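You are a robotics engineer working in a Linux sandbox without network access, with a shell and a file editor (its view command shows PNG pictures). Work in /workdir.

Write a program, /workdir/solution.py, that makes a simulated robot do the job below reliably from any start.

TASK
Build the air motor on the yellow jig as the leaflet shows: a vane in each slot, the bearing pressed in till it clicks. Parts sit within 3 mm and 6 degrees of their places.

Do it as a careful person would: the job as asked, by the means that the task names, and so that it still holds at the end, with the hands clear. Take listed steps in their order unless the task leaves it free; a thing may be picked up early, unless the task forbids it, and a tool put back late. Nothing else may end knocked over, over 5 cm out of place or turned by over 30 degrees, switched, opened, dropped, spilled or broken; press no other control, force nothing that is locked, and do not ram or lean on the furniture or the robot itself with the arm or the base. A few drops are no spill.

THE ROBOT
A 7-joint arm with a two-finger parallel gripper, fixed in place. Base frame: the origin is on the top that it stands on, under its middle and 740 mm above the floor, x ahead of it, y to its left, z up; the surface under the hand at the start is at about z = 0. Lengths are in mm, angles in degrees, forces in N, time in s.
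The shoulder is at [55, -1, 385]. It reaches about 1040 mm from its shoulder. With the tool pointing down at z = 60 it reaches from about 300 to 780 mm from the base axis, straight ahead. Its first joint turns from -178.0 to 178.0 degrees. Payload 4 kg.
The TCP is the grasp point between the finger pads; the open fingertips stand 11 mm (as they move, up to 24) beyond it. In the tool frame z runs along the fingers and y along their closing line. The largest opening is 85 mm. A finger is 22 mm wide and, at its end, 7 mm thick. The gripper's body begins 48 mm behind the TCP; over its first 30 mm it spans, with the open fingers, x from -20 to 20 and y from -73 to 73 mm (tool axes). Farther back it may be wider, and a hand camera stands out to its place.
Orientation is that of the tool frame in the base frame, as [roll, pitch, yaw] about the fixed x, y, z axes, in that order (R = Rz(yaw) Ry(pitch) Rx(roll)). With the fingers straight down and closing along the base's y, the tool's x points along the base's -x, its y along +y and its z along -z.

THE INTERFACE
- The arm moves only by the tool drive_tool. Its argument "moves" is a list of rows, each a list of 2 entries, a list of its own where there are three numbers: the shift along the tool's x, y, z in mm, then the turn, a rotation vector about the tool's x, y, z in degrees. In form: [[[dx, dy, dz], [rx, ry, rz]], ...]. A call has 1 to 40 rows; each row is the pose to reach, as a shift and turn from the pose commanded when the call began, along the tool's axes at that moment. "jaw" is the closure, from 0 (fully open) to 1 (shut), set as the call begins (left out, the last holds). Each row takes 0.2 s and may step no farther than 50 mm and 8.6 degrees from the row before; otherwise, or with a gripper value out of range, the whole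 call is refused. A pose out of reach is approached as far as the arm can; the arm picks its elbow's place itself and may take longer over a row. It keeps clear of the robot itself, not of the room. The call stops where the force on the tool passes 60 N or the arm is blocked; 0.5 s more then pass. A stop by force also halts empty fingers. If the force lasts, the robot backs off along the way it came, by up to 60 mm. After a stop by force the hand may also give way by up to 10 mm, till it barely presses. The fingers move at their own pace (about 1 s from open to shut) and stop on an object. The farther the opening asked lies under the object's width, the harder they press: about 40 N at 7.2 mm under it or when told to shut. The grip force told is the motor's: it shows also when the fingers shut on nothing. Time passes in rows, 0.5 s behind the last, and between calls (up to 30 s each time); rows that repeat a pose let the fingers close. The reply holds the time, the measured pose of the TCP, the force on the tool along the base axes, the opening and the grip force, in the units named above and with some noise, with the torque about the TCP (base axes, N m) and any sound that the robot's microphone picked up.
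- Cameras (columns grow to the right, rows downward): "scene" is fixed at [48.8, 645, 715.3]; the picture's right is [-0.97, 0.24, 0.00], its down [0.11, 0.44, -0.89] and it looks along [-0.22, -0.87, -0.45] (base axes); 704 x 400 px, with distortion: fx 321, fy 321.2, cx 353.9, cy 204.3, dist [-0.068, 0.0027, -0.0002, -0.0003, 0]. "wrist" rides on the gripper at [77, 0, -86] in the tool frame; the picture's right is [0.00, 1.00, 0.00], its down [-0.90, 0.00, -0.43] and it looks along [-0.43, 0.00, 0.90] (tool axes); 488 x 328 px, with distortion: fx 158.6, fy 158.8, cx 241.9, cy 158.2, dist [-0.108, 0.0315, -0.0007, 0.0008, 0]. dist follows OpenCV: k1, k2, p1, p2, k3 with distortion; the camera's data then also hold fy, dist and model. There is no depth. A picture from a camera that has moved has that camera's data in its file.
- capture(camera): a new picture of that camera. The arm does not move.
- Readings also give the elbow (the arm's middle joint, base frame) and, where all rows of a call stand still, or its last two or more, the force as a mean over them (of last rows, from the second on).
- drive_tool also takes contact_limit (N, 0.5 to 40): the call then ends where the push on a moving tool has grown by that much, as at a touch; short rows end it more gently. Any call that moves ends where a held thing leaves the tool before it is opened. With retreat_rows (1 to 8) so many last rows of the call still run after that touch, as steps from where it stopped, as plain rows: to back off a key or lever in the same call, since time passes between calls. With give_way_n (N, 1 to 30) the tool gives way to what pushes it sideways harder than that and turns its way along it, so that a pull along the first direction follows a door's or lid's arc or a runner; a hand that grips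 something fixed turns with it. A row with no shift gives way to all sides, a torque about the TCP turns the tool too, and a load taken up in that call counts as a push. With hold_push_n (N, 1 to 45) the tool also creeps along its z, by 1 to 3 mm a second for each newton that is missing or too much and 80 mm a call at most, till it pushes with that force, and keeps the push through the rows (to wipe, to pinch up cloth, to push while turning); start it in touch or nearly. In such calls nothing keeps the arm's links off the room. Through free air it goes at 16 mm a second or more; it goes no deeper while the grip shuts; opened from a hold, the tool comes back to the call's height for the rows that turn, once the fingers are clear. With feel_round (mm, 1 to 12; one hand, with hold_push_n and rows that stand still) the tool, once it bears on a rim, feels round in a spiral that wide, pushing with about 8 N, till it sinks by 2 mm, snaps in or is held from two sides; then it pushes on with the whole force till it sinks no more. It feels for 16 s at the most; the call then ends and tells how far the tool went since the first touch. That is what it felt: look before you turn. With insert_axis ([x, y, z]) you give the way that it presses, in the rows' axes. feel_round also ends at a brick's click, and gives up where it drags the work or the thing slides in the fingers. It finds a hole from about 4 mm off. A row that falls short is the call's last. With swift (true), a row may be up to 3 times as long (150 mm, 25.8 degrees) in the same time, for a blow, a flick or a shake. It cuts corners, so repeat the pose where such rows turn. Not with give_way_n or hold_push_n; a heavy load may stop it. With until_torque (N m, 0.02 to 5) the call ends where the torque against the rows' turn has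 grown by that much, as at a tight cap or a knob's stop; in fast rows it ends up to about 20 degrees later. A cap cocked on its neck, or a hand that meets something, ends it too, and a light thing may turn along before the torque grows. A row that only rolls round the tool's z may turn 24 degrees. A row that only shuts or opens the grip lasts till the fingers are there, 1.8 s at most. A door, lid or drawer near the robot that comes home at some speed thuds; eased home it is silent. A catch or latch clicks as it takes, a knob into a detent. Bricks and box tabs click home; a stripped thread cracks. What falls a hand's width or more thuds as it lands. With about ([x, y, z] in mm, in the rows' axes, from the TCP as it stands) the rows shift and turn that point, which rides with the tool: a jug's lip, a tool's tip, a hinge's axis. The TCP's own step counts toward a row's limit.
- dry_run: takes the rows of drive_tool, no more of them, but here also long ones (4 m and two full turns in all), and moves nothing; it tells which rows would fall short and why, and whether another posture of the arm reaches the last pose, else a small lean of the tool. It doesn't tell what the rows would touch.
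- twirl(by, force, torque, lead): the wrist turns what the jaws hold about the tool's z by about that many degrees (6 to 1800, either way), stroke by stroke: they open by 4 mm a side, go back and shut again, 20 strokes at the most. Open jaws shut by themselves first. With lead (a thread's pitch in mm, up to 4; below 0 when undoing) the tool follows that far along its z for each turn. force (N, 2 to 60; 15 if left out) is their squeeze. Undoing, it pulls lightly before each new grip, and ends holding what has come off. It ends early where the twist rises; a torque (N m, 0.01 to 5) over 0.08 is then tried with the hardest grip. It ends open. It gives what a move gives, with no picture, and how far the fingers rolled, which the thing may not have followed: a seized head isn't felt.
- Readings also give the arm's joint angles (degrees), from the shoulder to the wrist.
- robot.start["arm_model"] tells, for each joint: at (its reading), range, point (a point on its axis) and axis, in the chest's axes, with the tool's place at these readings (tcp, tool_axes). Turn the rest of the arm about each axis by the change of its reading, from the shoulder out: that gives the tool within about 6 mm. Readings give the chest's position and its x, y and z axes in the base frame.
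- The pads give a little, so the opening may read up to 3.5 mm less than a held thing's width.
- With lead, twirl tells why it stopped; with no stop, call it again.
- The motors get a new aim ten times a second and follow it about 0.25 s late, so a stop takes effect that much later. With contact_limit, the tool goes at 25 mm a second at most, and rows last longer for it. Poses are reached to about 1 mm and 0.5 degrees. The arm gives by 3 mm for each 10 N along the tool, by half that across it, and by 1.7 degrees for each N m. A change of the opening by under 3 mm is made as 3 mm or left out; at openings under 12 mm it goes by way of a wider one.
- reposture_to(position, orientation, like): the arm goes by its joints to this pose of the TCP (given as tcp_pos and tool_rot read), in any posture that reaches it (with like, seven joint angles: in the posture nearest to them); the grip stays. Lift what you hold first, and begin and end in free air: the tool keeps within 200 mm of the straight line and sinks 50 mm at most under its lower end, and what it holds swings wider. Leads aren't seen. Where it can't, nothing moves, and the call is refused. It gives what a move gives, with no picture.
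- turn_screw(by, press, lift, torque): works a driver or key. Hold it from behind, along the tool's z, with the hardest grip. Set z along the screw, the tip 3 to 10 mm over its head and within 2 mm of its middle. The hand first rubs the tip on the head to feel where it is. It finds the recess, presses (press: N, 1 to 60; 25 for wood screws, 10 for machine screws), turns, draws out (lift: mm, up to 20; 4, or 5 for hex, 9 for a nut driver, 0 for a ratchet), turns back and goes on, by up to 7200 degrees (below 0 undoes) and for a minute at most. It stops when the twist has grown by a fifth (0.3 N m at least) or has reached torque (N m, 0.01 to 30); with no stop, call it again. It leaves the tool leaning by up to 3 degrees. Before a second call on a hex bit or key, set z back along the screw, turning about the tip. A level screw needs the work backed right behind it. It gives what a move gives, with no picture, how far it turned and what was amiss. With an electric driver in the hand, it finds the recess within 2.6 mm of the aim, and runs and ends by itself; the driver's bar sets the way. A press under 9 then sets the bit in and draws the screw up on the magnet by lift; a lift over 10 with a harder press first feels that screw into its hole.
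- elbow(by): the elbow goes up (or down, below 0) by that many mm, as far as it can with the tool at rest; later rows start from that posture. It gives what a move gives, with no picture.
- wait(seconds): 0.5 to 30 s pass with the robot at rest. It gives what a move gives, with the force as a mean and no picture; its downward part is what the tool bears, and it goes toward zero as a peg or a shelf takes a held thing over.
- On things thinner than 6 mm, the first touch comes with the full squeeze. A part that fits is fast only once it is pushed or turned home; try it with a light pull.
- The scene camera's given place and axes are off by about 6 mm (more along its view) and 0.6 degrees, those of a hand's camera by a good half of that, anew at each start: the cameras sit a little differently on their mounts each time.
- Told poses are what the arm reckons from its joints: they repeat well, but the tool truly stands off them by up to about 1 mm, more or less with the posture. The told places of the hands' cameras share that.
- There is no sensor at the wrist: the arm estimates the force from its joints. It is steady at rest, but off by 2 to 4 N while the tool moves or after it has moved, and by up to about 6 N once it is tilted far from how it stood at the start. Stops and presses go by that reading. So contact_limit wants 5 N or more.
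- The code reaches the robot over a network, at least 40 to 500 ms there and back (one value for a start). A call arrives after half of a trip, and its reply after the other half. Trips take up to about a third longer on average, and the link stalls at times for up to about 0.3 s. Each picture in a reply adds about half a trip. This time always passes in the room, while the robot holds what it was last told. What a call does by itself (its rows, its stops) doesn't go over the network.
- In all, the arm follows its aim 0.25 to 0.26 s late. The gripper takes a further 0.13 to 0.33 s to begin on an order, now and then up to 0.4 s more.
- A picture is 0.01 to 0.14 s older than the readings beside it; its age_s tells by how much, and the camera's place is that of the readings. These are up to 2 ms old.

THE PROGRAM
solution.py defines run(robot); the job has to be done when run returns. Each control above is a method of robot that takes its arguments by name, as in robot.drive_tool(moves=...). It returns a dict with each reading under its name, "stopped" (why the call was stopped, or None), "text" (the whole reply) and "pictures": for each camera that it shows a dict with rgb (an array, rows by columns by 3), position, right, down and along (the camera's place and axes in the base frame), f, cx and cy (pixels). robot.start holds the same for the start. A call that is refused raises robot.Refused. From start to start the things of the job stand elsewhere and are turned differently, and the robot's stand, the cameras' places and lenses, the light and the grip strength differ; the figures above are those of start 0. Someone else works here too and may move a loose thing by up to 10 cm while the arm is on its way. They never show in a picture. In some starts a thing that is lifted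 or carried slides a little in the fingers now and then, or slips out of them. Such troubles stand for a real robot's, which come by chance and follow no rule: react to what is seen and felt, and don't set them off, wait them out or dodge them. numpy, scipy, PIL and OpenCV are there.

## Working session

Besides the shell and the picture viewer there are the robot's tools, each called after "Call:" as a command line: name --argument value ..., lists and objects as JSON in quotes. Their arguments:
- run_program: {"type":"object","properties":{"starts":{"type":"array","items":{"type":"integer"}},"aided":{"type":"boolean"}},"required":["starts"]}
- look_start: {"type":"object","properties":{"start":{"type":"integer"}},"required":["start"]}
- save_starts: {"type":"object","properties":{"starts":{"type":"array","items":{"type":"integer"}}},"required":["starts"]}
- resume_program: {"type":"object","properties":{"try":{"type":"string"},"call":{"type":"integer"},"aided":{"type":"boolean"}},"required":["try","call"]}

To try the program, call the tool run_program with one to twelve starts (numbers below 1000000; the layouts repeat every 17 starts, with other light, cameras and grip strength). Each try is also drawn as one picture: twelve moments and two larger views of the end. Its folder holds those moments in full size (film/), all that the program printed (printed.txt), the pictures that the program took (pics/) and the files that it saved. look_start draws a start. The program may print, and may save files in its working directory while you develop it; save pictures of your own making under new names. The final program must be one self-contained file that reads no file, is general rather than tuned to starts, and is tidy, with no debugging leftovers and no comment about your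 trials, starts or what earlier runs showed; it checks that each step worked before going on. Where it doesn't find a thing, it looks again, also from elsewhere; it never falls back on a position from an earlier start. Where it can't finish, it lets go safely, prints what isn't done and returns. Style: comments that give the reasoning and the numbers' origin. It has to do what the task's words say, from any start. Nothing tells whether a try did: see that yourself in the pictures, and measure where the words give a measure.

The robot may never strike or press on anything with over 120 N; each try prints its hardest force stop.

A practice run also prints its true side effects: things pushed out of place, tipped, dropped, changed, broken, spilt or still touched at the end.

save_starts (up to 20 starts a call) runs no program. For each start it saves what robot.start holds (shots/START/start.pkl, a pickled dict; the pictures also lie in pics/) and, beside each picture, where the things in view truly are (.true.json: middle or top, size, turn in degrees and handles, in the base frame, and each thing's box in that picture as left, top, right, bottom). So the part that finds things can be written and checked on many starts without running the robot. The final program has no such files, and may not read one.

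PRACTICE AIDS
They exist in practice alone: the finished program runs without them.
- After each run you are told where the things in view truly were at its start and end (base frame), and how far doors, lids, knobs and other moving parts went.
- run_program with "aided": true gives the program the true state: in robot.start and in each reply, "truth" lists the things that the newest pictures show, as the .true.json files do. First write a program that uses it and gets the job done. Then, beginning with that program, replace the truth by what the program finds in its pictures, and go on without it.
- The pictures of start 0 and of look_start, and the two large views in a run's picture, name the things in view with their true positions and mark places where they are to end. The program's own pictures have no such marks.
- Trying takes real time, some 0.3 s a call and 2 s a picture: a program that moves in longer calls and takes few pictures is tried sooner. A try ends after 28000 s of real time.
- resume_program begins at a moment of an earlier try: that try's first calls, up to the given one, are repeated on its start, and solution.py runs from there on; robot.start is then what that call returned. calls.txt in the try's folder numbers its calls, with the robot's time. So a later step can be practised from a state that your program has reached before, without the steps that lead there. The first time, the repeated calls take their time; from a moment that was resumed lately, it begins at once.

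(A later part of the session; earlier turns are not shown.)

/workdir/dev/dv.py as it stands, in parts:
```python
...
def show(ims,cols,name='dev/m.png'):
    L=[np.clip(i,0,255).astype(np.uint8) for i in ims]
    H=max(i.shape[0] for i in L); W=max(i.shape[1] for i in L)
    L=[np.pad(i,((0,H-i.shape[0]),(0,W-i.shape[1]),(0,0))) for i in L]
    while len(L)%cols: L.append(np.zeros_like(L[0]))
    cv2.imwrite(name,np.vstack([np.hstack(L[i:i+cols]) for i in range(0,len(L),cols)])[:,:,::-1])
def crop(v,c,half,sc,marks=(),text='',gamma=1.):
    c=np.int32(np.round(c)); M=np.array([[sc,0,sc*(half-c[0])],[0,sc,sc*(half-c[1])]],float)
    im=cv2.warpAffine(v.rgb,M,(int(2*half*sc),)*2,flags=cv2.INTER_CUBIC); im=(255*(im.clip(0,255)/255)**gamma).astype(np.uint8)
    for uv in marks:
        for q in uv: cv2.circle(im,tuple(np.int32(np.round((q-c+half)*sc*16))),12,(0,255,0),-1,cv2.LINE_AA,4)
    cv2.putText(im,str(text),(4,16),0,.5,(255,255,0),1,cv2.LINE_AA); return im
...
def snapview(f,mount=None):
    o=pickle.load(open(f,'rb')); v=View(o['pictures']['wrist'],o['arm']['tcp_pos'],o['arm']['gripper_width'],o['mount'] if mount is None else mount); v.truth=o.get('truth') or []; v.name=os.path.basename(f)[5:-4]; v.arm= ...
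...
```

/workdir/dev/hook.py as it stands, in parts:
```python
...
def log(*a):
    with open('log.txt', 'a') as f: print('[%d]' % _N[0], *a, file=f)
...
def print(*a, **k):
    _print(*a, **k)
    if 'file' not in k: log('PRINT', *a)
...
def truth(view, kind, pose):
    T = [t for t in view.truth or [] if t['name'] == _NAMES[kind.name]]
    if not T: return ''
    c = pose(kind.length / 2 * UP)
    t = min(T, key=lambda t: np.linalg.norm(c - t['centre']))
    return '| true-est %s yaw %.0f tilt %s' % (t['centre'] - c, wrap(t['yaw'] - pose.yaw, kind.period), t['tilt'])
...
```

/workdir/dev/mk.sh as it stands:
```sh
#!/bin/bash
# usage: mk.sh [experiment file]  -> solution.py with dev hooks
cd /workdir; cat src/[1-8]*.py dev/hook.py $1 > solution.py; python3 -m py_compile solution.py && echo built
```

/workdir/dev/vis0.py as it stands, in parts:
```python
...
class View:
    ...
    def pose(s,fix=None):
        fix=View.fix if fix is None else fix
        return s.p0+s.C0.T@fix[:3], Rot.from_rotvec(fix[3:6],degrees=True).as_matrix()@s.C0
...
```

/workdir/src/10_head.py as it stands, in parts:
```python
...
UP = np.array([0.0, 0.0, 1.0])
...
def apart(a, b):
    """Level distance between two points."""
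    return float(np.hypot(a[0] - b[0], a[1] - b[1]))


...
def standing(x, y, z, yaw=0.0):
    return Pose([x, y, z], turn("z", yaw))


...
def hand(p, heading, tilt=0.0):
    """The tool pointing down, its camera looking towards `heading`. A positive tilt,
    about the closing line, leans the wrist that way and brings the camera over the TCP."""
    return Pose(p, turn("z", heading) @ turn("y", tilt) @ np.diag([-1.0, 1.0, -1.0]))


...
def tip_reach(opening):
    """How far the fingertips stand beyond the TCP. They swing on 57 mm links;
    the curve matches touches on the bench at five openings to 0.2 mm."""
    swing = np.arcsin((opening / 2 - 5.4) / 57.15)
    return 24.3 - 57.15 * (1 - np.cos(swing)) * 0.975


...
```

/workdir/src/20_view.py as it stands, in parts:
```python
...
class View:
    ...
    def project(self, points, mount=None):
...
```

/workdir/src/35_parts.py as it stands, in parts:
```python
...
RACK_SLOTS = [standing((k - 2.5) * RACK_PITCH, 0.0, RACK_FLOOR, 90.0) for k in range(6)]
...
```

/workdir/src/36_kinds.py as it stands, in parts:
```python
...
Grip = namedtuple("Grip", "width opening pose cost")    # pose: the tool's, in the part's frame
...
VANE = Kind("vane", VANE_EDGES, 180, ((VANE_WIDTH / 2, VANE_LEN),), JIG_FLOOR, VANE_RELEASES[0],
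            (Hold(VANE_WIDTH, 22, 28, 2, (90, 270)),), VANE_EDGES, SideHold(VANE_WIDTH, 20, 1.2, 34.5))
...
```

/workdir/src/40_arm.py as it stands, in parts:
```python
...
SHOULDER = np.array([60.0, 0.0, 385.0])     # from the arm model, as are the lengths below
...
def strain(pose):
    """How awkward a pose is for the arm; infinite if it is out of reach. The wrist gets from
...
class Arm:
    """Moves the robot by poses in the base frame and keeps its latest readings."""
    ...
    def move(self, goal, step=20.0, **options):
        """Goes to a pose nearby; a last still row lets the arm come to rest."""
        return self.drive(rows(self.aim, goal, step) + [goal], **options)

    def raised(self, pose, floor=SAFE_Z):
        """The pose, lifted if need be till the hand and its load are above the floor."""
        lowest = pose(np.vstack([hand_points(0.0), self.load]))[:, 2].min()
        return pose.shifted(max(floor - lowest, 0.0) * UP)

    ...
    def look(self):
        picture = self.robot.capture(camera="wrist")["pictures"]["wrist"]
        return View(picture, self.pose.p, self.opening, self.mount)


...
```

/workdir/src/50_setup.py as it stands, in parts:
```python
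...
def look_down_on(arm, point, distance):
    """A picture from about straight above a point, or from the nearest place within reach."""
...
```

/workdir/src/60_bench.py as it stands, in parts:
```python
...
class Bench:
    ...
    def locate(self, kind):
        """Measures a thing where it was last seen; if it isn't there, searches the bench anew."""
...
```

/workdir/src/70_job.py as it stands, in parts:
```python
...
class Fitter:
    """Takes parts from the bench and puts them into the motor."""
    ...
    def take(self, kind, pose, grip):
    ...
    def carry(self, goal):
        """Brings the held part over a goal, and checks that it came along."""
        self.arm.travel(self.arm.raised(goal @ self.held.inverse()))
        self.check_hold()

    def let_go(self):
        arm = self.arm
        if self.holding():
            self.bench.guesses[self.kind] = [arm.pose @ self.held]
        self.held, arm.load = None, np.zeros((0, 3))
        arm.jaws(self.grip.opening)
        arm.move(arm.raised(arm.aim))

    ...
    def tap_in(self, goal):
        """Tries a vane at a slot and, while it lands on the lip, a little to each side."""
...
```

```bash
cd /workdir && for s in 0 1 2 3 4 5 6 7 8 9; do echo "== $s"; grep -h "hold hover\|  hover" runs/021_start$s/log.txt | sed -E 's/.*(share [0-9.]+ shift \[[^]]*\])?.*true-est/T/; s/ +/ /g; s/ yaw / y/; s/ tilt / t/' | tr '\n' ';'; echo; done
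```

```text
== 0
T [ 0.3 0.3 -0.1] y0 t0;T [-0.4 0.1 -0.3] y-1 t0;T [-0.3 0.8 0.2] y0 t0;T [-0.4 0.5 -0.2] y0 t1;T [-0.2 0.3 -0.1] y-0 t0;T [ 0.3 -0.5 0.1] y-0 t1;T [-0. -0.1 0.3] y0 t1;T [-0.5 0.2 -0.5] y0 t1;T [ 0.5 -0.2 -0.5] y0 t0;T [-0.2 0.3 0.1] y0 t0;T [ 0.1 -0.1 -0.2] y-11 t0;
== 1
T [-0.4 -0.4 0.2] y-1 t0;T [ 0.3 -0.1 0.3] y2 t0;T [ 0.4 -0.3 -1. ] y-0 t178;T [ 0.1 0. -0.2] y0 t179;T [-0. 0.2 0.2] y0 t0;
== 2
T [-0.5 0.8 -0.7] y-0 t0;T [-0.9 -1.1 0.7] y-0 t0;T [-0. 0.1 0.7] y0 t0;T [-0.1 -0.2 -0.6] y0 t0;T [ 0.3 -0.3 0.1] y-0 t0;T [ 0.3 -0.1 -0.6] y0 t0;T [-1. 0. 0.4] y-0 t1;T [ 0.7 0.1 -0.3] y0 t1;T [ 0.1 -0.4 -0.5] y3 t0;T [ 0.4 -0.3 0.5] y-7 t0;
== 3
T [ 0.4 0.5 -0.7] y0 t0;T [-0. 0. 0.2] y1 t0;
== 4
T [ 0.1 0.8 -0.6] y-1 t0;T [-0.4 1.4 0.2] y-0 t0;T [ 0.3 0.4 -0.1] y-1 t0;T [ 0.2 0.8 -0.4] y-0 t0;T [0. 0.4 0.3] y0 t0;T [-0.1 0.4 0. ] y-0 t1;T [-0.6 0. 0. ] y0 t1;T [ 0.4 0.5 -0.6] y0 t0;T [ 0.7 0.5 -0. ] y0 t0;T [ 0.8 -0.2 -0.1] y-6 t0;
== 5
T [-0.4 -0.2 -0.5] y0 t0;T [-0.4 -1. 0.6] y-0 t0;T [-1. -0.3 0.1] y-0 t0;T [-0.5 -0.5 -0.5] y1 t1;T [-0.4 0.3 -0.3] y0 t0;T [-0.6 0.1 0.4] y-0 t0;T [-0.4 0. 0.1] y0 t1;T [ 0.2 0.3 -0.5] y0 t1;T [-0.1 -0.6 0.2] y-0 t0;T [ 0.1 -0.5 0.1] y-10 t0;
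== 6
T [ 0.6 -0.4 0.3] y0 t1;T [-0.1 -0.1 0.5] y-0 t0;
== 7
T [ 0.3 1.1 -0.2] y-1 t0;T [ 0.6 -0.7 -0.1] y-0 t0;T [ 1.1 0.3 -0.1] y-0 t2;T [0.2 0.3 0.4] y-0 t0;T [-0.8 0.3 0.3] y0 t1;T [-0.1 -0.5 0.4] y-0 t0;T [ 0.9 0.3 -0.4] y0 t0;T [1.3 0.7 0.2] y-0 t2;T [ 0.3 -0.2 0.2] y0 t0;T [-0.6 0.3 -0.3] y-4 t0;T [0.8 0.1 0.1] y8 t0;
== 8
T [-0.4 0.7 -0.1] y-1 t0;
== 9
T [-0.6 -0.9 0.8] y-1 t0;T [ 1.2 -1.3 -0.1] y-0 t0;T [ 0.5 -0.5 0.2] y-0 t0;T [ 0.3 -0.4 0.2] y-0 t1;T [ 0.1 -0.2 0.6] y0 t0;T [ 0.3 -0.4 -0.6] y0 t0;T [-0.3 0.1 -0.3] y-0 t1;T [ 0. 0.1 -0. ] y0 t1;T [ 0.2 -0.9 0. ] y0 t0;T [ 1.4 0.2 -0.6] y1 t0;
```

```bash
cd /workdir && sed -n '20,200p' runs/021_start1/log.txt | cut -c1-175 | head -60
```

```text
[32] measure rack [ 651.1 -369.     0. ] -16.6 share 0.99 [28, 20, 24, 16, 12, 12]
[32] route vane w 3.0 14.0 to [ 443.1 -174.7   47.3] [(-73, 0), (-21, 0)]
[32] take: left 0.5 err [ 0.7 -0.7  0.5] F [1.0, -0.2, 0.9]
[32]   shut 3.1
[32]   short: [ 0.2  0.4 -0.2] stopped in row 15: the held thing left the tool; the commanded pose is now the measured on [-38.2, 36.0, -19.6, 111.1, 19.4, 35.7, -39.3] 
[32] PRINT trying again: the arm stopped on its way
[34] motor [-0.1 -0.2 20. ] yaw -0.8 share 0.86 [-2, -1, -3, -3, -1, -1] | V 
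[36] measure rack [ 651.4 -369.1    0. ] -16.6 share 1.00 [-1, 20, 25, 15, 24, 13]
[44] survey {'end plate': [0.85, 0.49], 'bearing': [0.6, 0.27], 'vane': [0.81, 0.55], 'rack': [0.79, 0.35], 'block': [0.84, 0.46]}
[46] measure vane [ 323.8 -144.2    1.5] -45.3 share 0.89 lying | true-est [0.7 0.5 0.5] yaw -1 tilt 90
[46] route vane w 10.0 20 to [ 448.7 -196.4   71. ] [(82, 45), (10, -45)]
[46] take: left 0.9 err [-0.3  0.1  0.9] F [-1.7, -0.1, 2.9]
[46]   shut 10.1
[47]   hover | true-est [ 0.4 -0.3 -1. ] yaw -0 tilt 178
[47] tap (0.0, 0.0) z 71 left -0.4 F [-0.5  1.8  2.4]
[49] motor [-0.4 -0.3 20. ] yaw -1.7 share 0.77 [-3, -1, -2, -2, 38, -2] | V 
[51] measure rack [ 651.2 -369.     0. ] -16.6 share 1.00 [-1, 21, 23, 24, 17, 13]
[51] route vane w 3.0 14.0 to [ 443.2 -174.4   47.3] [(-74, 0), (-23, 0)]
[51] take: left 0.2 err [0.4 0.4 0.2] F [1.0, -0.6, 0.3]
[51]   shut 3.1
[51]   HEARD thud t 256.6
[51]   short: [-0.5 -0.4 -0.2] stopped in row 16: the held thing left the tool; the commanded pose is now the measured on [-51.9, 42.1, -41.6, 110.3, 40.5, 43.3, -60.2] thud
[51] PRINT trying again: the arm stopped on its way
[53] motor [-0.2 -0.3 20. ] yaw -1.2 share 0.79 [-3, -1, -2, -1, 38, -1] | V 
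[55] measure rack [ 650.9 -368.9    0. ] -16.6 share 1.00 [1, 0, 24, 15, 15, 14]
[63] survey {'end plate': [0.85, 0.48], 'bearing': [0.64, 0.24], 'vane': [0.8, 0.55], 'rack': [0.79, 0.35], 'block': [0.84, 0.46]}
[65] measure vane [ 568.  -198.9    1.5] -151.7 share 0.96 lying | true-est [1.  0.2 0.5] yaw 1 tilt 90
[65] route vane w 10.0 20 to [ 455.8 -171.5   71. ] [(-43, 45), (7, -45)]
[65] take: left 0.9 err [-0.  -0.2  0.9] F [1.2, -0.2, 3.1]
[65]   shut 10.1
[66]   hover | true-est [ 0.1  0.  -0.2] yaw 0 tilt 179
[66] tap (0.0, 0.0) z 71 left -0.0 F [-0.1  2.   2.5]
[68] motor [ 0.1 -0.1 20. ] yaw -1.2 share 0.72 [-3, 63, -2, -3, 42, 0] | V 116:14.9
[70] measure rack [ 651.1 -368.9    0. ] -16.6 share 1.00 [1, 0, 21, 20, 13, 12]
[70] route vane w 3.0 14.0 to [ 461.4 -193.4   47.3] [(-74, 0), (-20, 0)]
[70] take: left 0.0 err [-0.2 -0.   0. ] F [0.4, 0.0, 0.4]
[70]   shut 3.1
[71]   hover | true-est [-0.   0.2  0.2] yaw 0 tilt 0
[71] tap (0.0, 0.0) z 47 left -0.2 F [-1.8 -0.6  0.6]
[73] motor [-0.5 -0.9 20. ] yaw -1.9 share 0.62 [-3, 64, -2, -1, 36, 47] | V 116:14.9 300:13.3 358:12.7
[75] measure rack [ 650.8 -369.     0. ] -16.6 share 1.00 [0, 0, 1, 16, 25, 14]
[75] route vane w 3.0 14.0 to [ 443.  -174.5   47.3] [(-75, 0), (-23, 0)]
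[75] take: left -0.4 err [-0.7 -0.2 -0.4] F [0.6, 0.2, 0.1]
[75]   shut 3.1
[75]   short: [218.6 -30.9  -0.8] stopped in row 8: the held thing left the tool; the commanded pose is now the measured one [-49.3, 67.8, -55.7, 59.0, 52.6, 75.5, -88.5] 
[75] PRINT trying again: the arm stopped on its way
[77] motor [ 0.5  0.4 20. ] yaw -0.1 share 0.65 [-2, 59, -2, -1, 39, 38] | V 116:14.9 358:12.7
[79] measure rack [ 650.7 -368.6    0. ] -16.6 share 0.96 [2, 0, 1, 0, 16, 16]
[87] survey {'end plate': [0.85, 0.47], 'bearing': [0.62, 0.28], 'vane': [0.79, 0.56], 'rack': [0.75, 0.34], 'block': [0.85, 0.46]}
[89] measure vane [ 654.6 -341.7    1.5] -123.3 share 0.73 lying | true-est [0.3 0.3 0.5] yaw 0 tilt 90
[89] PRINT trying again: there is no room to take hold of the vane
[91] motor [-0.5 -0.6 20. ] yaw -1.8 share 0.68 [-2, 57, -2, -3, 34, 45] | V 116:14.9 358:12.7
[93] measure rack [ 650.8 -368.7    0. ] -16.6 share 0.96 [0, 0, 1, 0, 25, 15]
[101] survey {'end plate': [0.85, 0.47], 'bearing': [0.63, 0.27], 'vane': [0.79, 0.56], 'rack': [0.75, 0.35], 'block': [0.84, 0.46]}
[103] measure vane [ 655.1 -341.5    1.5] -122.6 share 0.65 lying | true-est [-0.1  0.2  0.5] yaw -0 tilt 90
[103] PRINT trying again: there is no room to take hold of the vane
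[105] motor [ 0.3  0.5 20. ] yaw -0.3 share 0.65 [-3, 66, -2, -2, 42, 42] | V 116:14.9 300:13.3 358:12.7
[107] measure rack [ 650.7 -368.7   -0. ] -16.5 share 0.96 [0, 0, 1, 0, 18, 17]
[115] survey {'end plate': [0.85, 0.48], 'bearing': [0.64, 0.24], 'vane': [0.8, 0.55], 'rack': [0.75, 0.36], 'block': [0.85, 0.46]}
[117] measure vane [ 654.7 -341.8    1.5] -123.7 share 0.73 lying | true-est [0.1 0.3 0.5] yaw 1 tilt 90
```

```bash
cd /workdir && cat > dev/e9.py <<'EOF'
def run(robot):
    a = Arm(robot); f = Fitter(a); b = f.bench; rack = b.locate('rack'); J = b.jig
    left = [k for k in range(6) if apart((rack @ RACK_SLOTS[k]).p, SHOULDER) < 705]
    res = []
    for n in range(21):
        if not left: break
        k = left[0]; pose = rack @ RACK_SLOTS[k]; name, depth = [('face', 4.5), ('face', 12), ('edge', 10)][n % 3]
        if name == 'face': G = [Grip(3., 14., hand([6.5, 0, 38 - depth + tip_reach(3)], h), 0) for h in (0, 180)]
        else: G = [Grip(10., 22., hand([0, 0, 38 - depth + tip_reach(10)], h), 0) for h in (90, 270)]
        g = min(G, key=lambda g: strain(pose @ g.pose))
        try:
            f.take(VANE, pose, g); F = a.reply['grasp_force']
            f.carry(standing(*J([0, 13, 47]), pose.yaw + 40)); v = a.look('h')
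            t = truth(v, VANE, a.pose @ f.held)
            f.tap_in(pose)
            log('RES', n, name, depth, 'F', F, t)
        except Trouble as e:
            log('RES', n, name, depth, 'F', F, 'DROP', e); left.pop(0); f.let_go()
            v = look_down_on(a, (J.p + pose.p) / 2, 300)
            log('RES   strays', [(t['centre'], t['tilt']) for t in v.truth if t['name'] == 'fibre vane' and not (abs(t['centre'][2] - 25) < 1 and t['tilt'] < 5)])
    a.move(a.raised(a.aim, 150.0), jaw=0.0)
EOF
dev/mk.sh dev/e9.py
```

```text
built
```

Call:
run_program --starts '[1,4,6,2]' --aided true

```text
start 1: the program ran to its end; ended at 235 s after 124 calls; force stops 0; side effects: none; picture: runs/022_start1/film.png
truly, at the start (base frame, mm): slotted rotor middle [381.0, -291.0, 38.0], turned -26.0 degrees; motor cylinder middle [483.0, 52.0, 19.0], turned -14.0 degrees; fibre vane middle [565.0, -343.0, 25.0], turned 73.0 degrees; fibre vane middle [599.0, -354.0, 25.0], turned 73.0 degrees; fibre vane middle [634.0, -364.0, 25.0], turned 73.0 degrees; fibre vane middle [668.0, -374.0, 25.0], turned 73.0 degrees; fibre vane middle [703.0, -384.0, 25.0], turned 73.0 degrees; fibre vane middle [737.0, -395.0, 25.0], turned 73.0 degrees; end plate middle [542.0, -484.0, 8.0], turned 125.0 degrees; rotor bearing middle [483.0, -285.0, 4.0], turned -175.0 degrees; leaflet middle [755.0, 3.0, 133.0], turned -45.0 degrees; rotor block middle [354.0, 0.0, 15.0], turned -45.0 degrees
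truly, at the end (base frame, mm): slotted rotor middle [381.0, -291.0, 38.0], turned -26.0 degrees; motor cylinder middle [483.0, 52.0, 19.0], turned -14.0 degrees; fibre vane middle [564.0, -343.0, 25.0], turned 73.0 degrees; fibre vane middle [553.0, -242.0, 2.0], turned 96.0 degrees; fibre vane middle [452.0, -180.0, 44.0], turned -89.0 degrees; fibre vane middle [667.0, -374.0, 25.0], turned 73.0 degrees; fibre vane middle [702.0, -384.0, 25.0], turned 73.0 degrees; fibre vane middle [736.0, -395.0, 25.0], turned 73.0 degrees; end plate middle [542.0, -484.0, 8.0], turned 125.0 degrees; rotor bearing middle [483.0, -285.0, 4.0], turned -175.0 degrees; vane rack middle [650.0, -369.0, 10.0], turned -17.0 degrees; rotor block middle [354.0, 0.0, 15.0], turned -45.0 degrees; leaflet middle [755.0, 3.0, 133.0], turned -45.0 degrees

start 4: the program ran to its end; ended at 588 s after 288 calls; force stops 0; side effects: none; picture: runs/022_start4/film.png
truly, at the start (base frame, mm): slotted rotor middle [403.0, -97.0, 38.0], turned 35.0 degrees; motor cylinder middle [353.0, -239.0, 19.0], turned -158.0 degrees; fibre vane middle [497.0, -273.0, 25.0], turned 22.0 degrees; fibre vane middle [510.0, -307.0, 25.0], turned 22.0 degrees; fibre vane middle [524.0, -340.0, 25.0], turned 22.0 degrees; fibre vane middle [537.0, -374.0, 25.0], turned 22.0 degrees; fibre vane middle [550.0, -407.0, 25.0], turned 22.0 degrees; fibre vane middle [564.0, -441.0, 25.0], turned 22.0 degrees; end plate middle [476.0, 65.0, 8.0], turned -46.0 degrees; rotor bearing middle [502.0, -458.0, 4.0], turned -45.0 degrees; leaflet middle [703.0, 102.0, 133.0], turned -44.0 degrees; rotor block middle [389.0, 36.0, 15.0], turned -45.0 degrees
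truly, at the end (base frame, mm): slotted rotor middle [403.0, -97.0, 38.0], turned 35.0 degrees; motor cylinder middle [353.0, -239.0, 19.0], turned -158.0 degrees; fibre vane middle [497.0, -273.0, 25.0], turned 22.0 degrees; fibre vane middle [510.0, -307.0, 25.0], turned 22.0 degrees; fibre vane middle [524.0, -340.0, 25.0], turned 22.0 degrees; fibre vane middle [537.0, -374.0, 25.0], turned 22.0 degrees; fibre vane middle [551.0, -407.0, 25.0], turned 21.0 degrees; fibre vane middle [573.0, -350.0, 2.0], turned 30.0 degrees; end plate middle [476.0, 65.0, 8.0], turned -46.0 degrees; rotor bearing middle [502.0, -458.0, 4.0], turned -45.0 degrees; vane rack middle [531.0, -357.0, 10.0], turned -68.0 degrees

start 6: the program ran to its end; ended at 543 s after 284 calls; force stops 0; side effects: none; picture: runs/022_start6/film.png
truly, at the start (base frame, mm): slotted rotor middle [538.0, -81.0, 38.0], turned -15.0 degrees; motor cylinder middle [522.0, 16.0, 19.0], turned -157.0 degrees; fibre vane middle [449.0, -213.0, 25.0], turned 59.0 degrees; fibre vane middle [480.0, -232.0, 25.0], turned 59.0 degrees; fibre vane middle [511.0, -250.0, 25.0], turned 59.0 degrees; fibre vane middle [541.0, -269.0, 25.0], turned 59.0 degrees; fibre vane middle [572.0, -288.0, 25.0], turned 59.0 degrees; fibre vane middle [603.0, -306.0, 25.0], turned 59.0 degrees; end plate middle [344.0, -130.0, 8.0], turned 80.0 degrees; rotor bearing middle [561.0, -157.0, 4.0], turned -95.0 degrees; vane rack middle [526.0, -260.0, 10.0], turned -31.0 degrees
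truly, at the end (base frame, mm): slotted rotor middle [538.0, -81.0, 38.0], turned -15.0 degrees; motor cylinder middle [522.0, 16.0, 19.0], turned -157.0 degrees; fibre vane middle [479.0, -167.0, 2.0], turned 81.0 degrees; fibre vane middle [455.0, -308.0, 2.0], turned -39.0 degrees; fibre vane middle [511.0, -250.0, 25.0], turned 59.0 degrees; fibre vane middle [541.0, -268.0, 25.0], turned 59.0 degrees; fibre vane middle [572.0, -287.0, 25.0], turned 59.0 degrees; fibre vane middle [603.0, -305.0, 25.0], turned 59.0 degrees; end plate middle [344.0, -130.0, 8.0], turned 80.0 degrees; rotor bearing middle [561.0, -157.0, 4.0], turned -95.0 degrees; vane rack middle [526.0, -259.0, 10.0], turned -31.0 degrees; rotor block middle [318.0, 106.0, 15.0], turned -45.0 degrees

start 2: the program ran to its end; ended at 547 s after 295 calls; force stops 0; side effects: none; picture: runs/022_start2/film.png
truly, at the start (base frame, mm): slotted rotor middle [335.0, -153.0, 46.0], turned 58.0 degrees; motor cylinder middle [251.0, -203.0, 19.0], turned 54.0 degrees; fibre vane middle [545.0, -257.0, 25.0], turned 46.0 degrees; fibre vane middle [571.0, -282.0, 25.0], turned 46.0 degrees; fibre vane middle [597.0, -307.0, 25.0], turned 46.0 degrees; fibre vane middle [623.0, -332.0, 25.0], turned 46.0 degrees; fibre vane middle [649.0, -357.0, 25.0], turned 46.0 degrees; end plate middle [366.0, -316.0, 8.0], turned 174.0 degrees; rotor bearing middle [533.0, -64.0, 4.0], turned -141.0 degrees; vane rack middle [584.0, -295.0, 10.0], turned -44.0 degrees
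truly, at the end (base frame, mm): slotted rotor middle [335.0, -153.0, 46.0], turned 58.0 degrees; motor cylinder middle [251.0, -203.0, 19.0], turned 54.0 degrees; fibre vane middle [518.0, -233.0, 25.0], turned 46.0 degrees; fibre vane middle [544.0, -258.0, 25.0], turned 46.0 degrees; fibre vane middle [570.0, -283.0, 25.0], turned 46.0 degrees; fibre vane middle [595.0, -309.0, 25.0], turned 46.0 degrees; fibre vane middle [622.0, -333.0, 25.0], turned 46.0 degrees; fibre vane middle [648.0, -358.0, 25.0], turned 46.0 degrees; end plate middle [366.0, -316.0, 8.0], turned 174.0 degrees; rotor bearing middle [533.0, -64.0, 4.0], turned -141.0 degrees; vane rack middle [583.0, -296.0, 10.0], turned -44.0 degrees; leaflet middle [538.0, 120.0, 133.0], turned -43.0 degrees; rotor block middle [283.0, 0.0, 15.0], turned -45.0 degrees
```

```bash
cd /workdir && for s in 1 4 6 2; do echo "== $s"; grep -h "RES\|left the" runs/022_start$s/log.txt | sed -E 's/^\[[0-9]+\] RES //; s/\| true-est//; s/ +/ /g; s/ yaw / y/; s/ tilt / t/; s/the held thing.*//' | cut -c1-200 | tr '\n' ';'; echo; done
```

```text
== 1
0 face 4.5 F 38.9 [ 0.5 -0.3 -0.4] y1 t0;1 face 12 F 38.3 [-0.4 -0.6 -0.4] y-0 t0;2 edge 10 F 43.8 [ 0.4 -0.2 -0.5] y-0 t2;[24] short: [197.4 -31.9 19.2] stopped in row 4: ;3 face 4.5 F 39.2 DROP the arm stopped on its way; strays [];4 face 12 F 39.1 [-0.1 -0.3 0.2] y-0 t0;5 edge 10 F 44.0 [-0.3 -0.2 0.2] y-0 t1;[30] short: [-47.7 56.3 0.1] stopped in row 7: ;6 face 4.5 F 39.0 DROP the arm stopped on its way; strays [([553.0, -242.0, 2.0], 90)];[31] short: [-0.2 -0.8 -0.1] stopped in row 15: ;7 face 12 F 39.2 DROP the arm stopped on its way; strays [([553.0, -242.0, 2.0], 90)];
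== 4
0 face 4.5 F 34.3 [-0.1 0.9 0.7] y-0 t1;1 face 12 F 34.1 [-0.3 -0.2 -0.1] y0 t0;2 edge 10 F 38.8 [0.4 0.6 0.1] y0 t0;3 face 4.5 F 34.3 [-0.5 0.7 -0.3] y0 t0;4 face 12 F 33.9 [-0.2 0.2 -0.4] y0 t0;5 edge 10 F 38.8 [ 0.2 0.2 -0.1] y0 t0;[31] short: [ 25.9 -63.5 -0.4] stopped in row 11: ;6 face 4.5 F 34.1 DROP the arm stopped on its way; strays [([573.0, -350.0, 2.0], 90)];7 face 12 F 34.2 [ 0.2 -0.2 0.1] y-1 t0;8 edge 10 F 38.3 [-0.8 0.5 -0.5] y1 t2;9 face 4.5 F 34.1 [-0.2 -0.3 -0.6] y-1 t1;10 face 12 F 33.8 [-0.8 -0.4 -0.1] y0 t0;11 edge 10 F 38.7 [-0.8 -0.6 -0.1] y-1 t2;12 face 4.5 F 34.4 [-1. -1.4 0.3] y-0 t0;13 face 12 F 34.3 [-1. -1.2 0.3] y0 t0;14 edge 10 F 38.5 [ 0.4 -0.1 0.1] y0 t1;15 face 4.5 F 34.0 [ 0.1 -0.3 -0.3] y-1 t1;16 face 12 F 33.5 [-0.8 -1.6 -0.4] y0 t0;17 edge 10 F 39.0 [-0.8 0.5 0.1] y0 t0;18 face 4.5 F 34.0 [-0.7 -0.4 -0.2] y-0 t0;19 face 12 F 33.6 [ 0. 0.1 -1.3] y-0 t0;20 edge 10 F 39.0 [ 0.6 0.9 -0.2] y-0 t0;
== 6
0 face 4.5 F 44.6 [ 0.2 -1.3 -0. ] y0 t0;1 face 12 F 44.7 [-0.1 -1.4 -0.1] y0 t0;2 edge 10 F 49.9 [ 0.1 -1.7 0.4] y0 t1;[25] short: [ 4.9 -3.7 -0. ] stopped in row 7: ;3 face 4.5 F 44.8 DROP the arm stopped on its way; strays [([479.0, -167.0, 2.0], 90)];4 face 12 F 44.7 [ 0.3 -1.2 -0.2] y0 t0;5 edge 10 F 50.3 [ 0.5 -1.6 -0.1] y0 t2;6 face 4.5 F 44.7 [ 0.6 -1.6 -0. ] y0 t0;7 face 12 F 44.8 [ 0.7 -1.9 0. ] y0 t0;8 edge 10 F 50.0 [-0.3 -1.1 -0. ] y0 t1;[37] short: [-0.2 -0.7 0.4] stopped in row 10: ;9 face 4.5 F 44.6 DROP the arm stopped on its way; strays [([479.0, -167.0, 2.0], 90), ([455.0, -308.0, 2.0], 90), ([511.0, -251.0, 25.0], 6)];10 face 12 F 44.3 [ 0.1 -1.6 -0. ] y0 t0;11 edge 10 F 49.5 [-0.9 -0.9 -1. ] y0 t3;12 face 4.5 F 44.4 [ 0.3 -0.7 -0.3] y0 t0;13 face 12 F 44.8 [ 0.2 -1. 0.1] y0 t0;14 edge 10 F 50.1 [ 0.3 -0.5 -0.1] y0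 t1;15 face 4.5 F 44.8 [ 0.1 -0.8 0. ] y0 t1;16 face 12 F 44.8 [-0.3 0.2 -0.4] y0 t0;17 edge 10 F 49.8 [ 0.2 -0.6 0.1] y0 t1;18 face 4.5 F 44.8 [ 0.3 -0.6 0.3] y0 t1;19 face 12 F 44.7 [ 0.1 -0.9 -0.8] y0 t0;20 edge 10 F 49.5 [-0.2 -0.9 -0.2] y1 t0;
== 2
0 face 4.5 F 32.3 [ 0.4 -0.6 -0.1] y-0 t0;1 face 12 F 32.3 [ 0. -0.3 0.3] y-0 t0;2 edge 10 F 37.5 [ 0.3 -0.4 -0.3] y1 t1;3 face 4.5 F 32.3 [ 0.3 -1. 0.1] y-0 t1;4 face 12 F 32.5 [ 0.5 -1.6 0.2] y0 t0;5 edge 10 F 36.8 [ 0.1 -0.2 -0.2] y-0 t1;6 face 4.5 F 32.3 [-0.1 -0.1 0.2] y-0 t1;7 face 12 F 32.1 [ 0.3 -0.9 0.2] y-0 t0;8 edge 10 F 36.6 [ 0.1 -0.5 -0.6] y0 t0;9 face 4.5 F 32.2 [ 0.3 -0.9 -0.2] y-1 t1;10 face 12 F 32.0 [-0.1 -2.8 0.1] y0 t1;11 edge 10 F 36.5 [-0. 0.7 0.5] y0 t0;12 face 4.5 F 31.9 [ 0.3 -0.3 0.2] y0 t0;13 face 12 F 32.0 [-0.4 -1.5 -0.6] y0 t0;14 edge 10 F 37.0 [-0.2 -0. 0.9] y0 t1;15 face 4.5 F 32.2 [-0.5 -0.8 0.2] y0 t1;16 face 12 F 32.5 [-0.2 -1.8 -0.7] y0 t1;17 edge 10 F 37.0 [-0.6 0.2 -0.2] y0 t0;18 face 4.5 F 32.1 [ 0.3 -1.9 -0.8] y-0 t1;19 face 12 F 31.9 [ 0.4 -3.1 -0.1] y0 t1;20 edge 10 F 37.6 [-0.4 -0.4 0.2] y0 t2;
```

```bash
cd /workdir && cat > dev/radii.py <<'EOF'
import sys,glob,re
for d in sorted(sum((glob.glob(f'runs/{r}_*') for r in sys.argv[1:]),[])):
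    L=open(d+'/log.txt').read().split('\n'); V={}
    for l in L:
        if '] motor' in l and '| V' in l:
            for a,r in re.findall(r'(\d+):([\d.]+(?:@\d+)?)',l.split('| V')[1]): V[round(int(a)/60)%6]=r
    taps=[l for l in L if '] tap (' in l]
    print(d[5:],'wide',V.get(1),V.get(2),'mid',V.get(0),V.get(3),'narrow',V.get(4),V.get(5),'| taps',len(taps),'missed',sum(float(re.search(r'left (\S+)',l)[1])>5 for l in taps), 'left',[re.search(r'left (\S+)',l)[1] for l in taps if 'z 47' in l])
EOF
python3 dev/radii.py 021; grep -h "measure vane\|route vane w 10\|survey" runs/021_start{3,6}/log.txt | cut -c1-170 | awk 'NR<=9 || (NR>150 && NR<160)'; grep -B8 -m1 "can't find the vane" runs/021_start5/log.txt | cut -c1-150 | head -0; grep "rack\|route vane\|PRINT" runs/021_start5/log.txt | cut -c1-120 | head -22
```

```text
021_start0 wide 13.6 13.6 mid 12.7 13.5 narrow 12.4 12.4 | taps 7 missed 0 left ['0.0', '0.0', '-0.3', '0.3']
021_start1 wide None 14.9 mid 12.7 None narrow None 13.3 | taps 3 missed 0 left ['-0.2']
021_start2 wide 12.6 12.4 mid 13.5 14.1 narrow 13.6 12.4 | taps 6 missed 0 left ['-0.3', '-0.2', '-0.2', '0.2']
021_start3 wide None None mid None None narrow None None | taps 0 missed 0 left []
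021_start4 wide 12.6 13.3 mid 12.7 13.5 narrow 12.2 12.6 | taps 6 missed 0 left ['0.0', '-0.5', '-0.1', '-0.2']
021_start5 wide 12.2 12.4 mid 12.8 15.6 narrow 14.3 13.0 | taps 6 missed 0 left ['-0.2', '0.0', '0.1', '-0.2']
021_start6 wide None None mid None None narrow None None | taps 0 missed 0 left []
021_start7 wide 12.6 13.3 mid 12.7 14.1 narrow 13.6 12.6 | taps 7 missed 0 left ['0.2', '-0.1', '-0.4', '-0.2']
021_start8 wide None None mid None None narrow None None | taps 0 missed 0 left []
021_start9 wide 12.2 13.6 mid 13.5 12.7 narrow 14.3 13.6 | taps 6 missed 0 left ['-0.4', '0.0', '-0.4', '0.1']
[16] survey {'rotor': [0.87, 0.74], 'cylinder': [0.83, 0.44], 'end plate': [0.87, 0.47], 'bearing': [0.67, 0.33], 'vane': [0.39, 0.34], 'rack': [0.8, 0.21], 'block': [0.8
[44] survey {'end plate': [0.86, 0.46], 'bearing': [0.7, 0.35], 'vane': [0.65, 0.37], 'rack': [0.8, 0.24], 'block': [0.81, 0.45]}
[46] measure vane [ 164.1 -538.6    1.5] -174.8 share 0.51 lying | true-est [ 0.7 -1.3  6.5] yaw -2 tilt 70
[48] measure vane [ 191.  -712.5    1.5] 122.4 share 0.33 lying | true-est [-2.1  0.4 23.5] yaw 49 tilt 0
[50] measure vane [ 195.5 -700.1    1.5] 148.1 share 0.22 lying | true-est [ 4.5 17.  23.5] yaw 23 tilt 0
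[59] survey {'end plate': [0.86, 0.43], 'bearing': [0.65, 0.37], 'vane': [0.67, 0.52], 'rack': [0.74, 0.26], 'block': [0.71, 0.45]}
[61] measure vane [ 165.3 -544.7    1.5] -174.4 share 0.44 lying | true-est [-0.4  4.8  6.5] yaw -3 tilt 70
[63] measure vane [ 200.  -830.6    1.5] 173.5 share 0.49 lying | true-est [-15.2   2.7  23.5] yaw -3 tilt 0
[75] survey {'end plate': [0.87, 0.45], 'bearing': [0.7, 0.32], 'vane': [0.64, 0.37], 'rack': [0.81, 0.24], 'block': [0.81, 0.45]}
[116] measure vane [ 370.3 -133.     1.5] -145.2 share 0.45 lying | true-est [ -3.4 -60.6   3.5] yaw 70 tilt 90
[125] survey {'end plate': [0.86, 0.42], 'bearing': [0.49, 0.28], 'vane': [0.53, 0.31], 'rack': [0.79, 0.21], 'block': [0.75, 0.42]}
[127] measure vane [ 370.8 -172.7    1.5] -74.9 share 0.54 lying | true-est [ 3.5 -0.4  3.5] yaw -0 tilt 90
[129] measure vane [ 370.3 -133.7    1.5] -145.2 share 0.46 lying | true-est [ -3.5 -59.9   3.5] yaw 70 tilt 90
[131] measure vane [ 500.8 -250.5    1.5] -152.6 share 0.18 lying | true-est [-12.    1.6  23.5] yaw 32 tilt 0
[143] survey {'end plate': [0.86, 0.4], 'bearing': [0.49, 0.27], 'vane': [0.57, 0.3], 'rack': [0.75, 0.3], 'block': [0.79, 0.48]}
[145] measure vane [ 371.2 -172.7    1.5] -74.6 share 0.55 lying | true-est [ 3.1 -0.3  3.5] yaw -0 tilt 90
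[147] measure vane [ 549.7 -286.6    1.5] -162.5 share 0.25 lying | true-est [-3.  -0.5 23.5] yaw 41 tilt 0
[149] measure vane [ 371.  -133.8    1.5] -144.1 share 0.44 lying | true-est [ -3.9 -59.6   3.5] yaw 69 tilt 90
[16] survey {'rotor': [0.84, 0.67], 'cylinder': [0.84, 0.46], 'end plate': [0.86, 0.43], 'bearing': [0.68, 0.33], 'vane'
[32] measure rack [ 608.4 -433.7    0. ] -20.2 share 0.96 [21, 21, 21, 17, 10, 14]
[32] route vane w 3.0 14.0 to [ 462.1 -263.8   47.3] [(-69, 0), (-12, 0)]
[37] measure rack [ 607.7 -433.5    0. ] -20.2 share 1.00 [-6, 22, 18, 18, 11, 11]
[37] route vane w 3.0 14.0 to [ 443.9 -245.3   47.3] [(-71, 0), (-13, 0)]
[42] measure rack [ 607.4 -433.1    0. ] -20.2 share 1.00 [-5, -2, 19, 21, 14, 11]
[42] route vane w 3.0 14.0 to [ 465.6 -251.1   47.3] [(-71, 0), (45, 0)]
[47] measure rack [ 606.9 -433.     0. ] -20.2 share 1.00 [-4, -1, 0, 19, 14, 11]
[47] route vane w 3.0 14.0 to [ 456.7 -242.2   47.3] [(-73, 0), (-76, 0)]
[52] measure rack [ 606.5 -433.     0. ] -20.2 share 1.00 [-4, 0, 0, 1, 9, 12]
[52] route vane w 10.0 22 to [ 448.8 -266.9   71. ] [(17, 10), (16, 10)]
[57] measure rack [ 606.3 -432.9    0. ] -20.2 share 0.98 [-3, 0, 0, 1, 2, 11]
[57] route vane w 10.0 22 to [ 440.2 -257.1   71. ] [(16, 20), (-42, 20)]
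[62] measure rack [ 606.  -431.9    0. ] -19.9 share 1.00 [-2, 1, 1, 1, 2, 2]
[70] survey {'end plate': [0.86, 0.43], 'bearing': [0.66, 0.35], 'vane': [0.24, 0.2], 'rack': [0.79, 0.21], 'block': [0.
[85] survey {'end plate': [0.85, 0.42], 'bearing': [0.68, 0.41], 'vane': [0.24, 0.23], 'rack': [0.82, 0.24], 'block': [0
[91] PRINT trying again: can't find the vane
[105] PRINT trying again: the bearing is not in the fingers
[107] PRINT trying again: the bearing is not in the fingers
[109] PRINT trying again: the bearing is not in the fingers
[111] PRINT trying again: the bearing is not in the fingers
[113] PRINT trying again: the bearing is not in the fingers
```

```bash
cd /workdir && grep -h "] motor" runs/021_start{2,5}/log.txt | cut -c1-150 | sed -n '6,9p;15,17p'; grep -h "] motor" runs/021_start{0,4,7,9}/log.txt | grep -o "share.*\]" | awk '{printf "%s; ", $0}' | sed 's/share //g; s/, / /g'; cat > dev/t22.py <<'EOF'
exec(open('dev/dv.py').read())
ims=[]
def T(v,n): return [t for t in v.truth if t['name']==n]
for d,ns in (('021_start5',('059','060','092','093')),('021_start2',('054','055'))):
    for f in sorted(glob.glob(f'runs/{d}/snap_*empty_slots*.pkl')):
        if f.split('snap_')[1][:3] in ns:
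            v=snapview(f); ims.append(crop(v,v.project(np.array(T(v,'slotted rotor')[0]['centre'])+22*UP),30,3.5,(),v.name[:3]))
for d,ns,c in (('021_start3',('045','046'),(163,-521,5)),('021_start6',('126','127'),(355,-175,5)),('021_start1',('088','089'),(639,-331,2))):
    for n in ns:
        v=snapview(glob.glob(f'runs/{d}/snap_{n}*')[0]); ims.append(crop(v,v.project(np.array(c)),30,3.5,(),v.name[:3]))
show(ims,6)
EOF
python3 dev/t22.py
```

```text
[55] motor [ 0.2 -1.2 20. ] yaw 0.8 share 0.63 [35, 32, 34, 30, -1, 35] | V 61:12.6 119:12.4 180:14.1 243:13.6 356:13.5
[60] motor [ 0.2 -0.2 20. ] yaw -10.0 share 0.45 [5, 3, 4, 3, 2, 10] | V 61:12.6 119:12.4 180:14.1 243:13.6 302:12.4 356:13.5
[89] motor [ 0.  -1.5 20. ] yaw -6.5 share 0.46 [12, 20, 26, 14, 7, 13] | V 61:12.6 119:12.4 180:14.1 243:13.6 302:12.4 356:13.5
[93] motor [ 0.6 -0.8 20. ] yaw 8.0 share 0.48 [26, 19, 22, 17, 22, 21] | V 61:12.6 119:12.4 180:14.1 243:13.6 302:12.4 356:13.5
[55] motor [-0.9 -0.2 20. ] yaw -1.2 share 0.56 [30, 38, 37, 0, 22, 33] | V 55:13.2 122:12.6 179:14.9 290:12.6 353:13.5
[60] motor [-0.5 -0.3 20. ] yaw -15.4 share 0.51 [1, 1, 1, 2, 1, 2] | V 55:12.2 122:12.4 179:15.6 235:14.3 290:13.0 353:12.8
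[93] motor [-0.7 -0.4 20. ] yaw -6.6 share 0.52 [32, 27, 33, 34, 25, 31] | V 55:12.2 122:12.4 179:15.6 235:14.3 290:13.0 353:12.8
0.92 [-8 -4 -5 -8 -7 -6]; 0.79 [-9 -2 -5 -9 -5 37]; 0.73 [-9 -3 43 -6 -6 33]; 0.67 [33 -2 37 -9 -9 32]; 0.65 [35 -3 37 -9 -8 35]; 0.52 [30 35 39 -8 -9 36]; 0.55 [29 37 31 -10 23 32]; 0.48 [36 42 35 33 28 36]; 0.90 [-2 -1 -1 -1 -3 -1]; 0.91 [-2 -1 -2 -1 -1 -1]; 0.79 [46 -1 -1 -2 -1 -1]; 0.74 [39 -1 38 -2 -3 -1]; 0.66 [44 -1 40 -2 -1 40]; 0.57 [21 33 42 -2 -3 30]; 0.52 [39 35 38 33 -3 37]; 0.45 [10 14 18 20 18 16]; 0.87 [-3 -2 -2 -3 -4 -1]; 0.69 [-3 -2 -3 -5 -3 39]; 0.72 [-5 -2 48 -4 -4 41]; 0.62 [45 -2 45 -3 -3 42]; 0.62 [43 -1 42 -4 -3 37]; 0.59 [30 32 42 -5 -4 38]; 0.58 [41 29 41 -4 31 30]; 0.51 [26 23 35 31 24 24]; 0.89 [-1 0 -1 -2 -1 0]; 0.80 [-1 -1 37 -1 -1 -1]; 0.74 [-2 -1 40 -1 -1 39]; 0.62 [50 -1 41 -2 -1 34]; 0.62 [37 56 40 -2 -1 35]; 0.55 [38 53 40 -3 30 34]; 0.52 [36 45 28 33 32 32]; 
```

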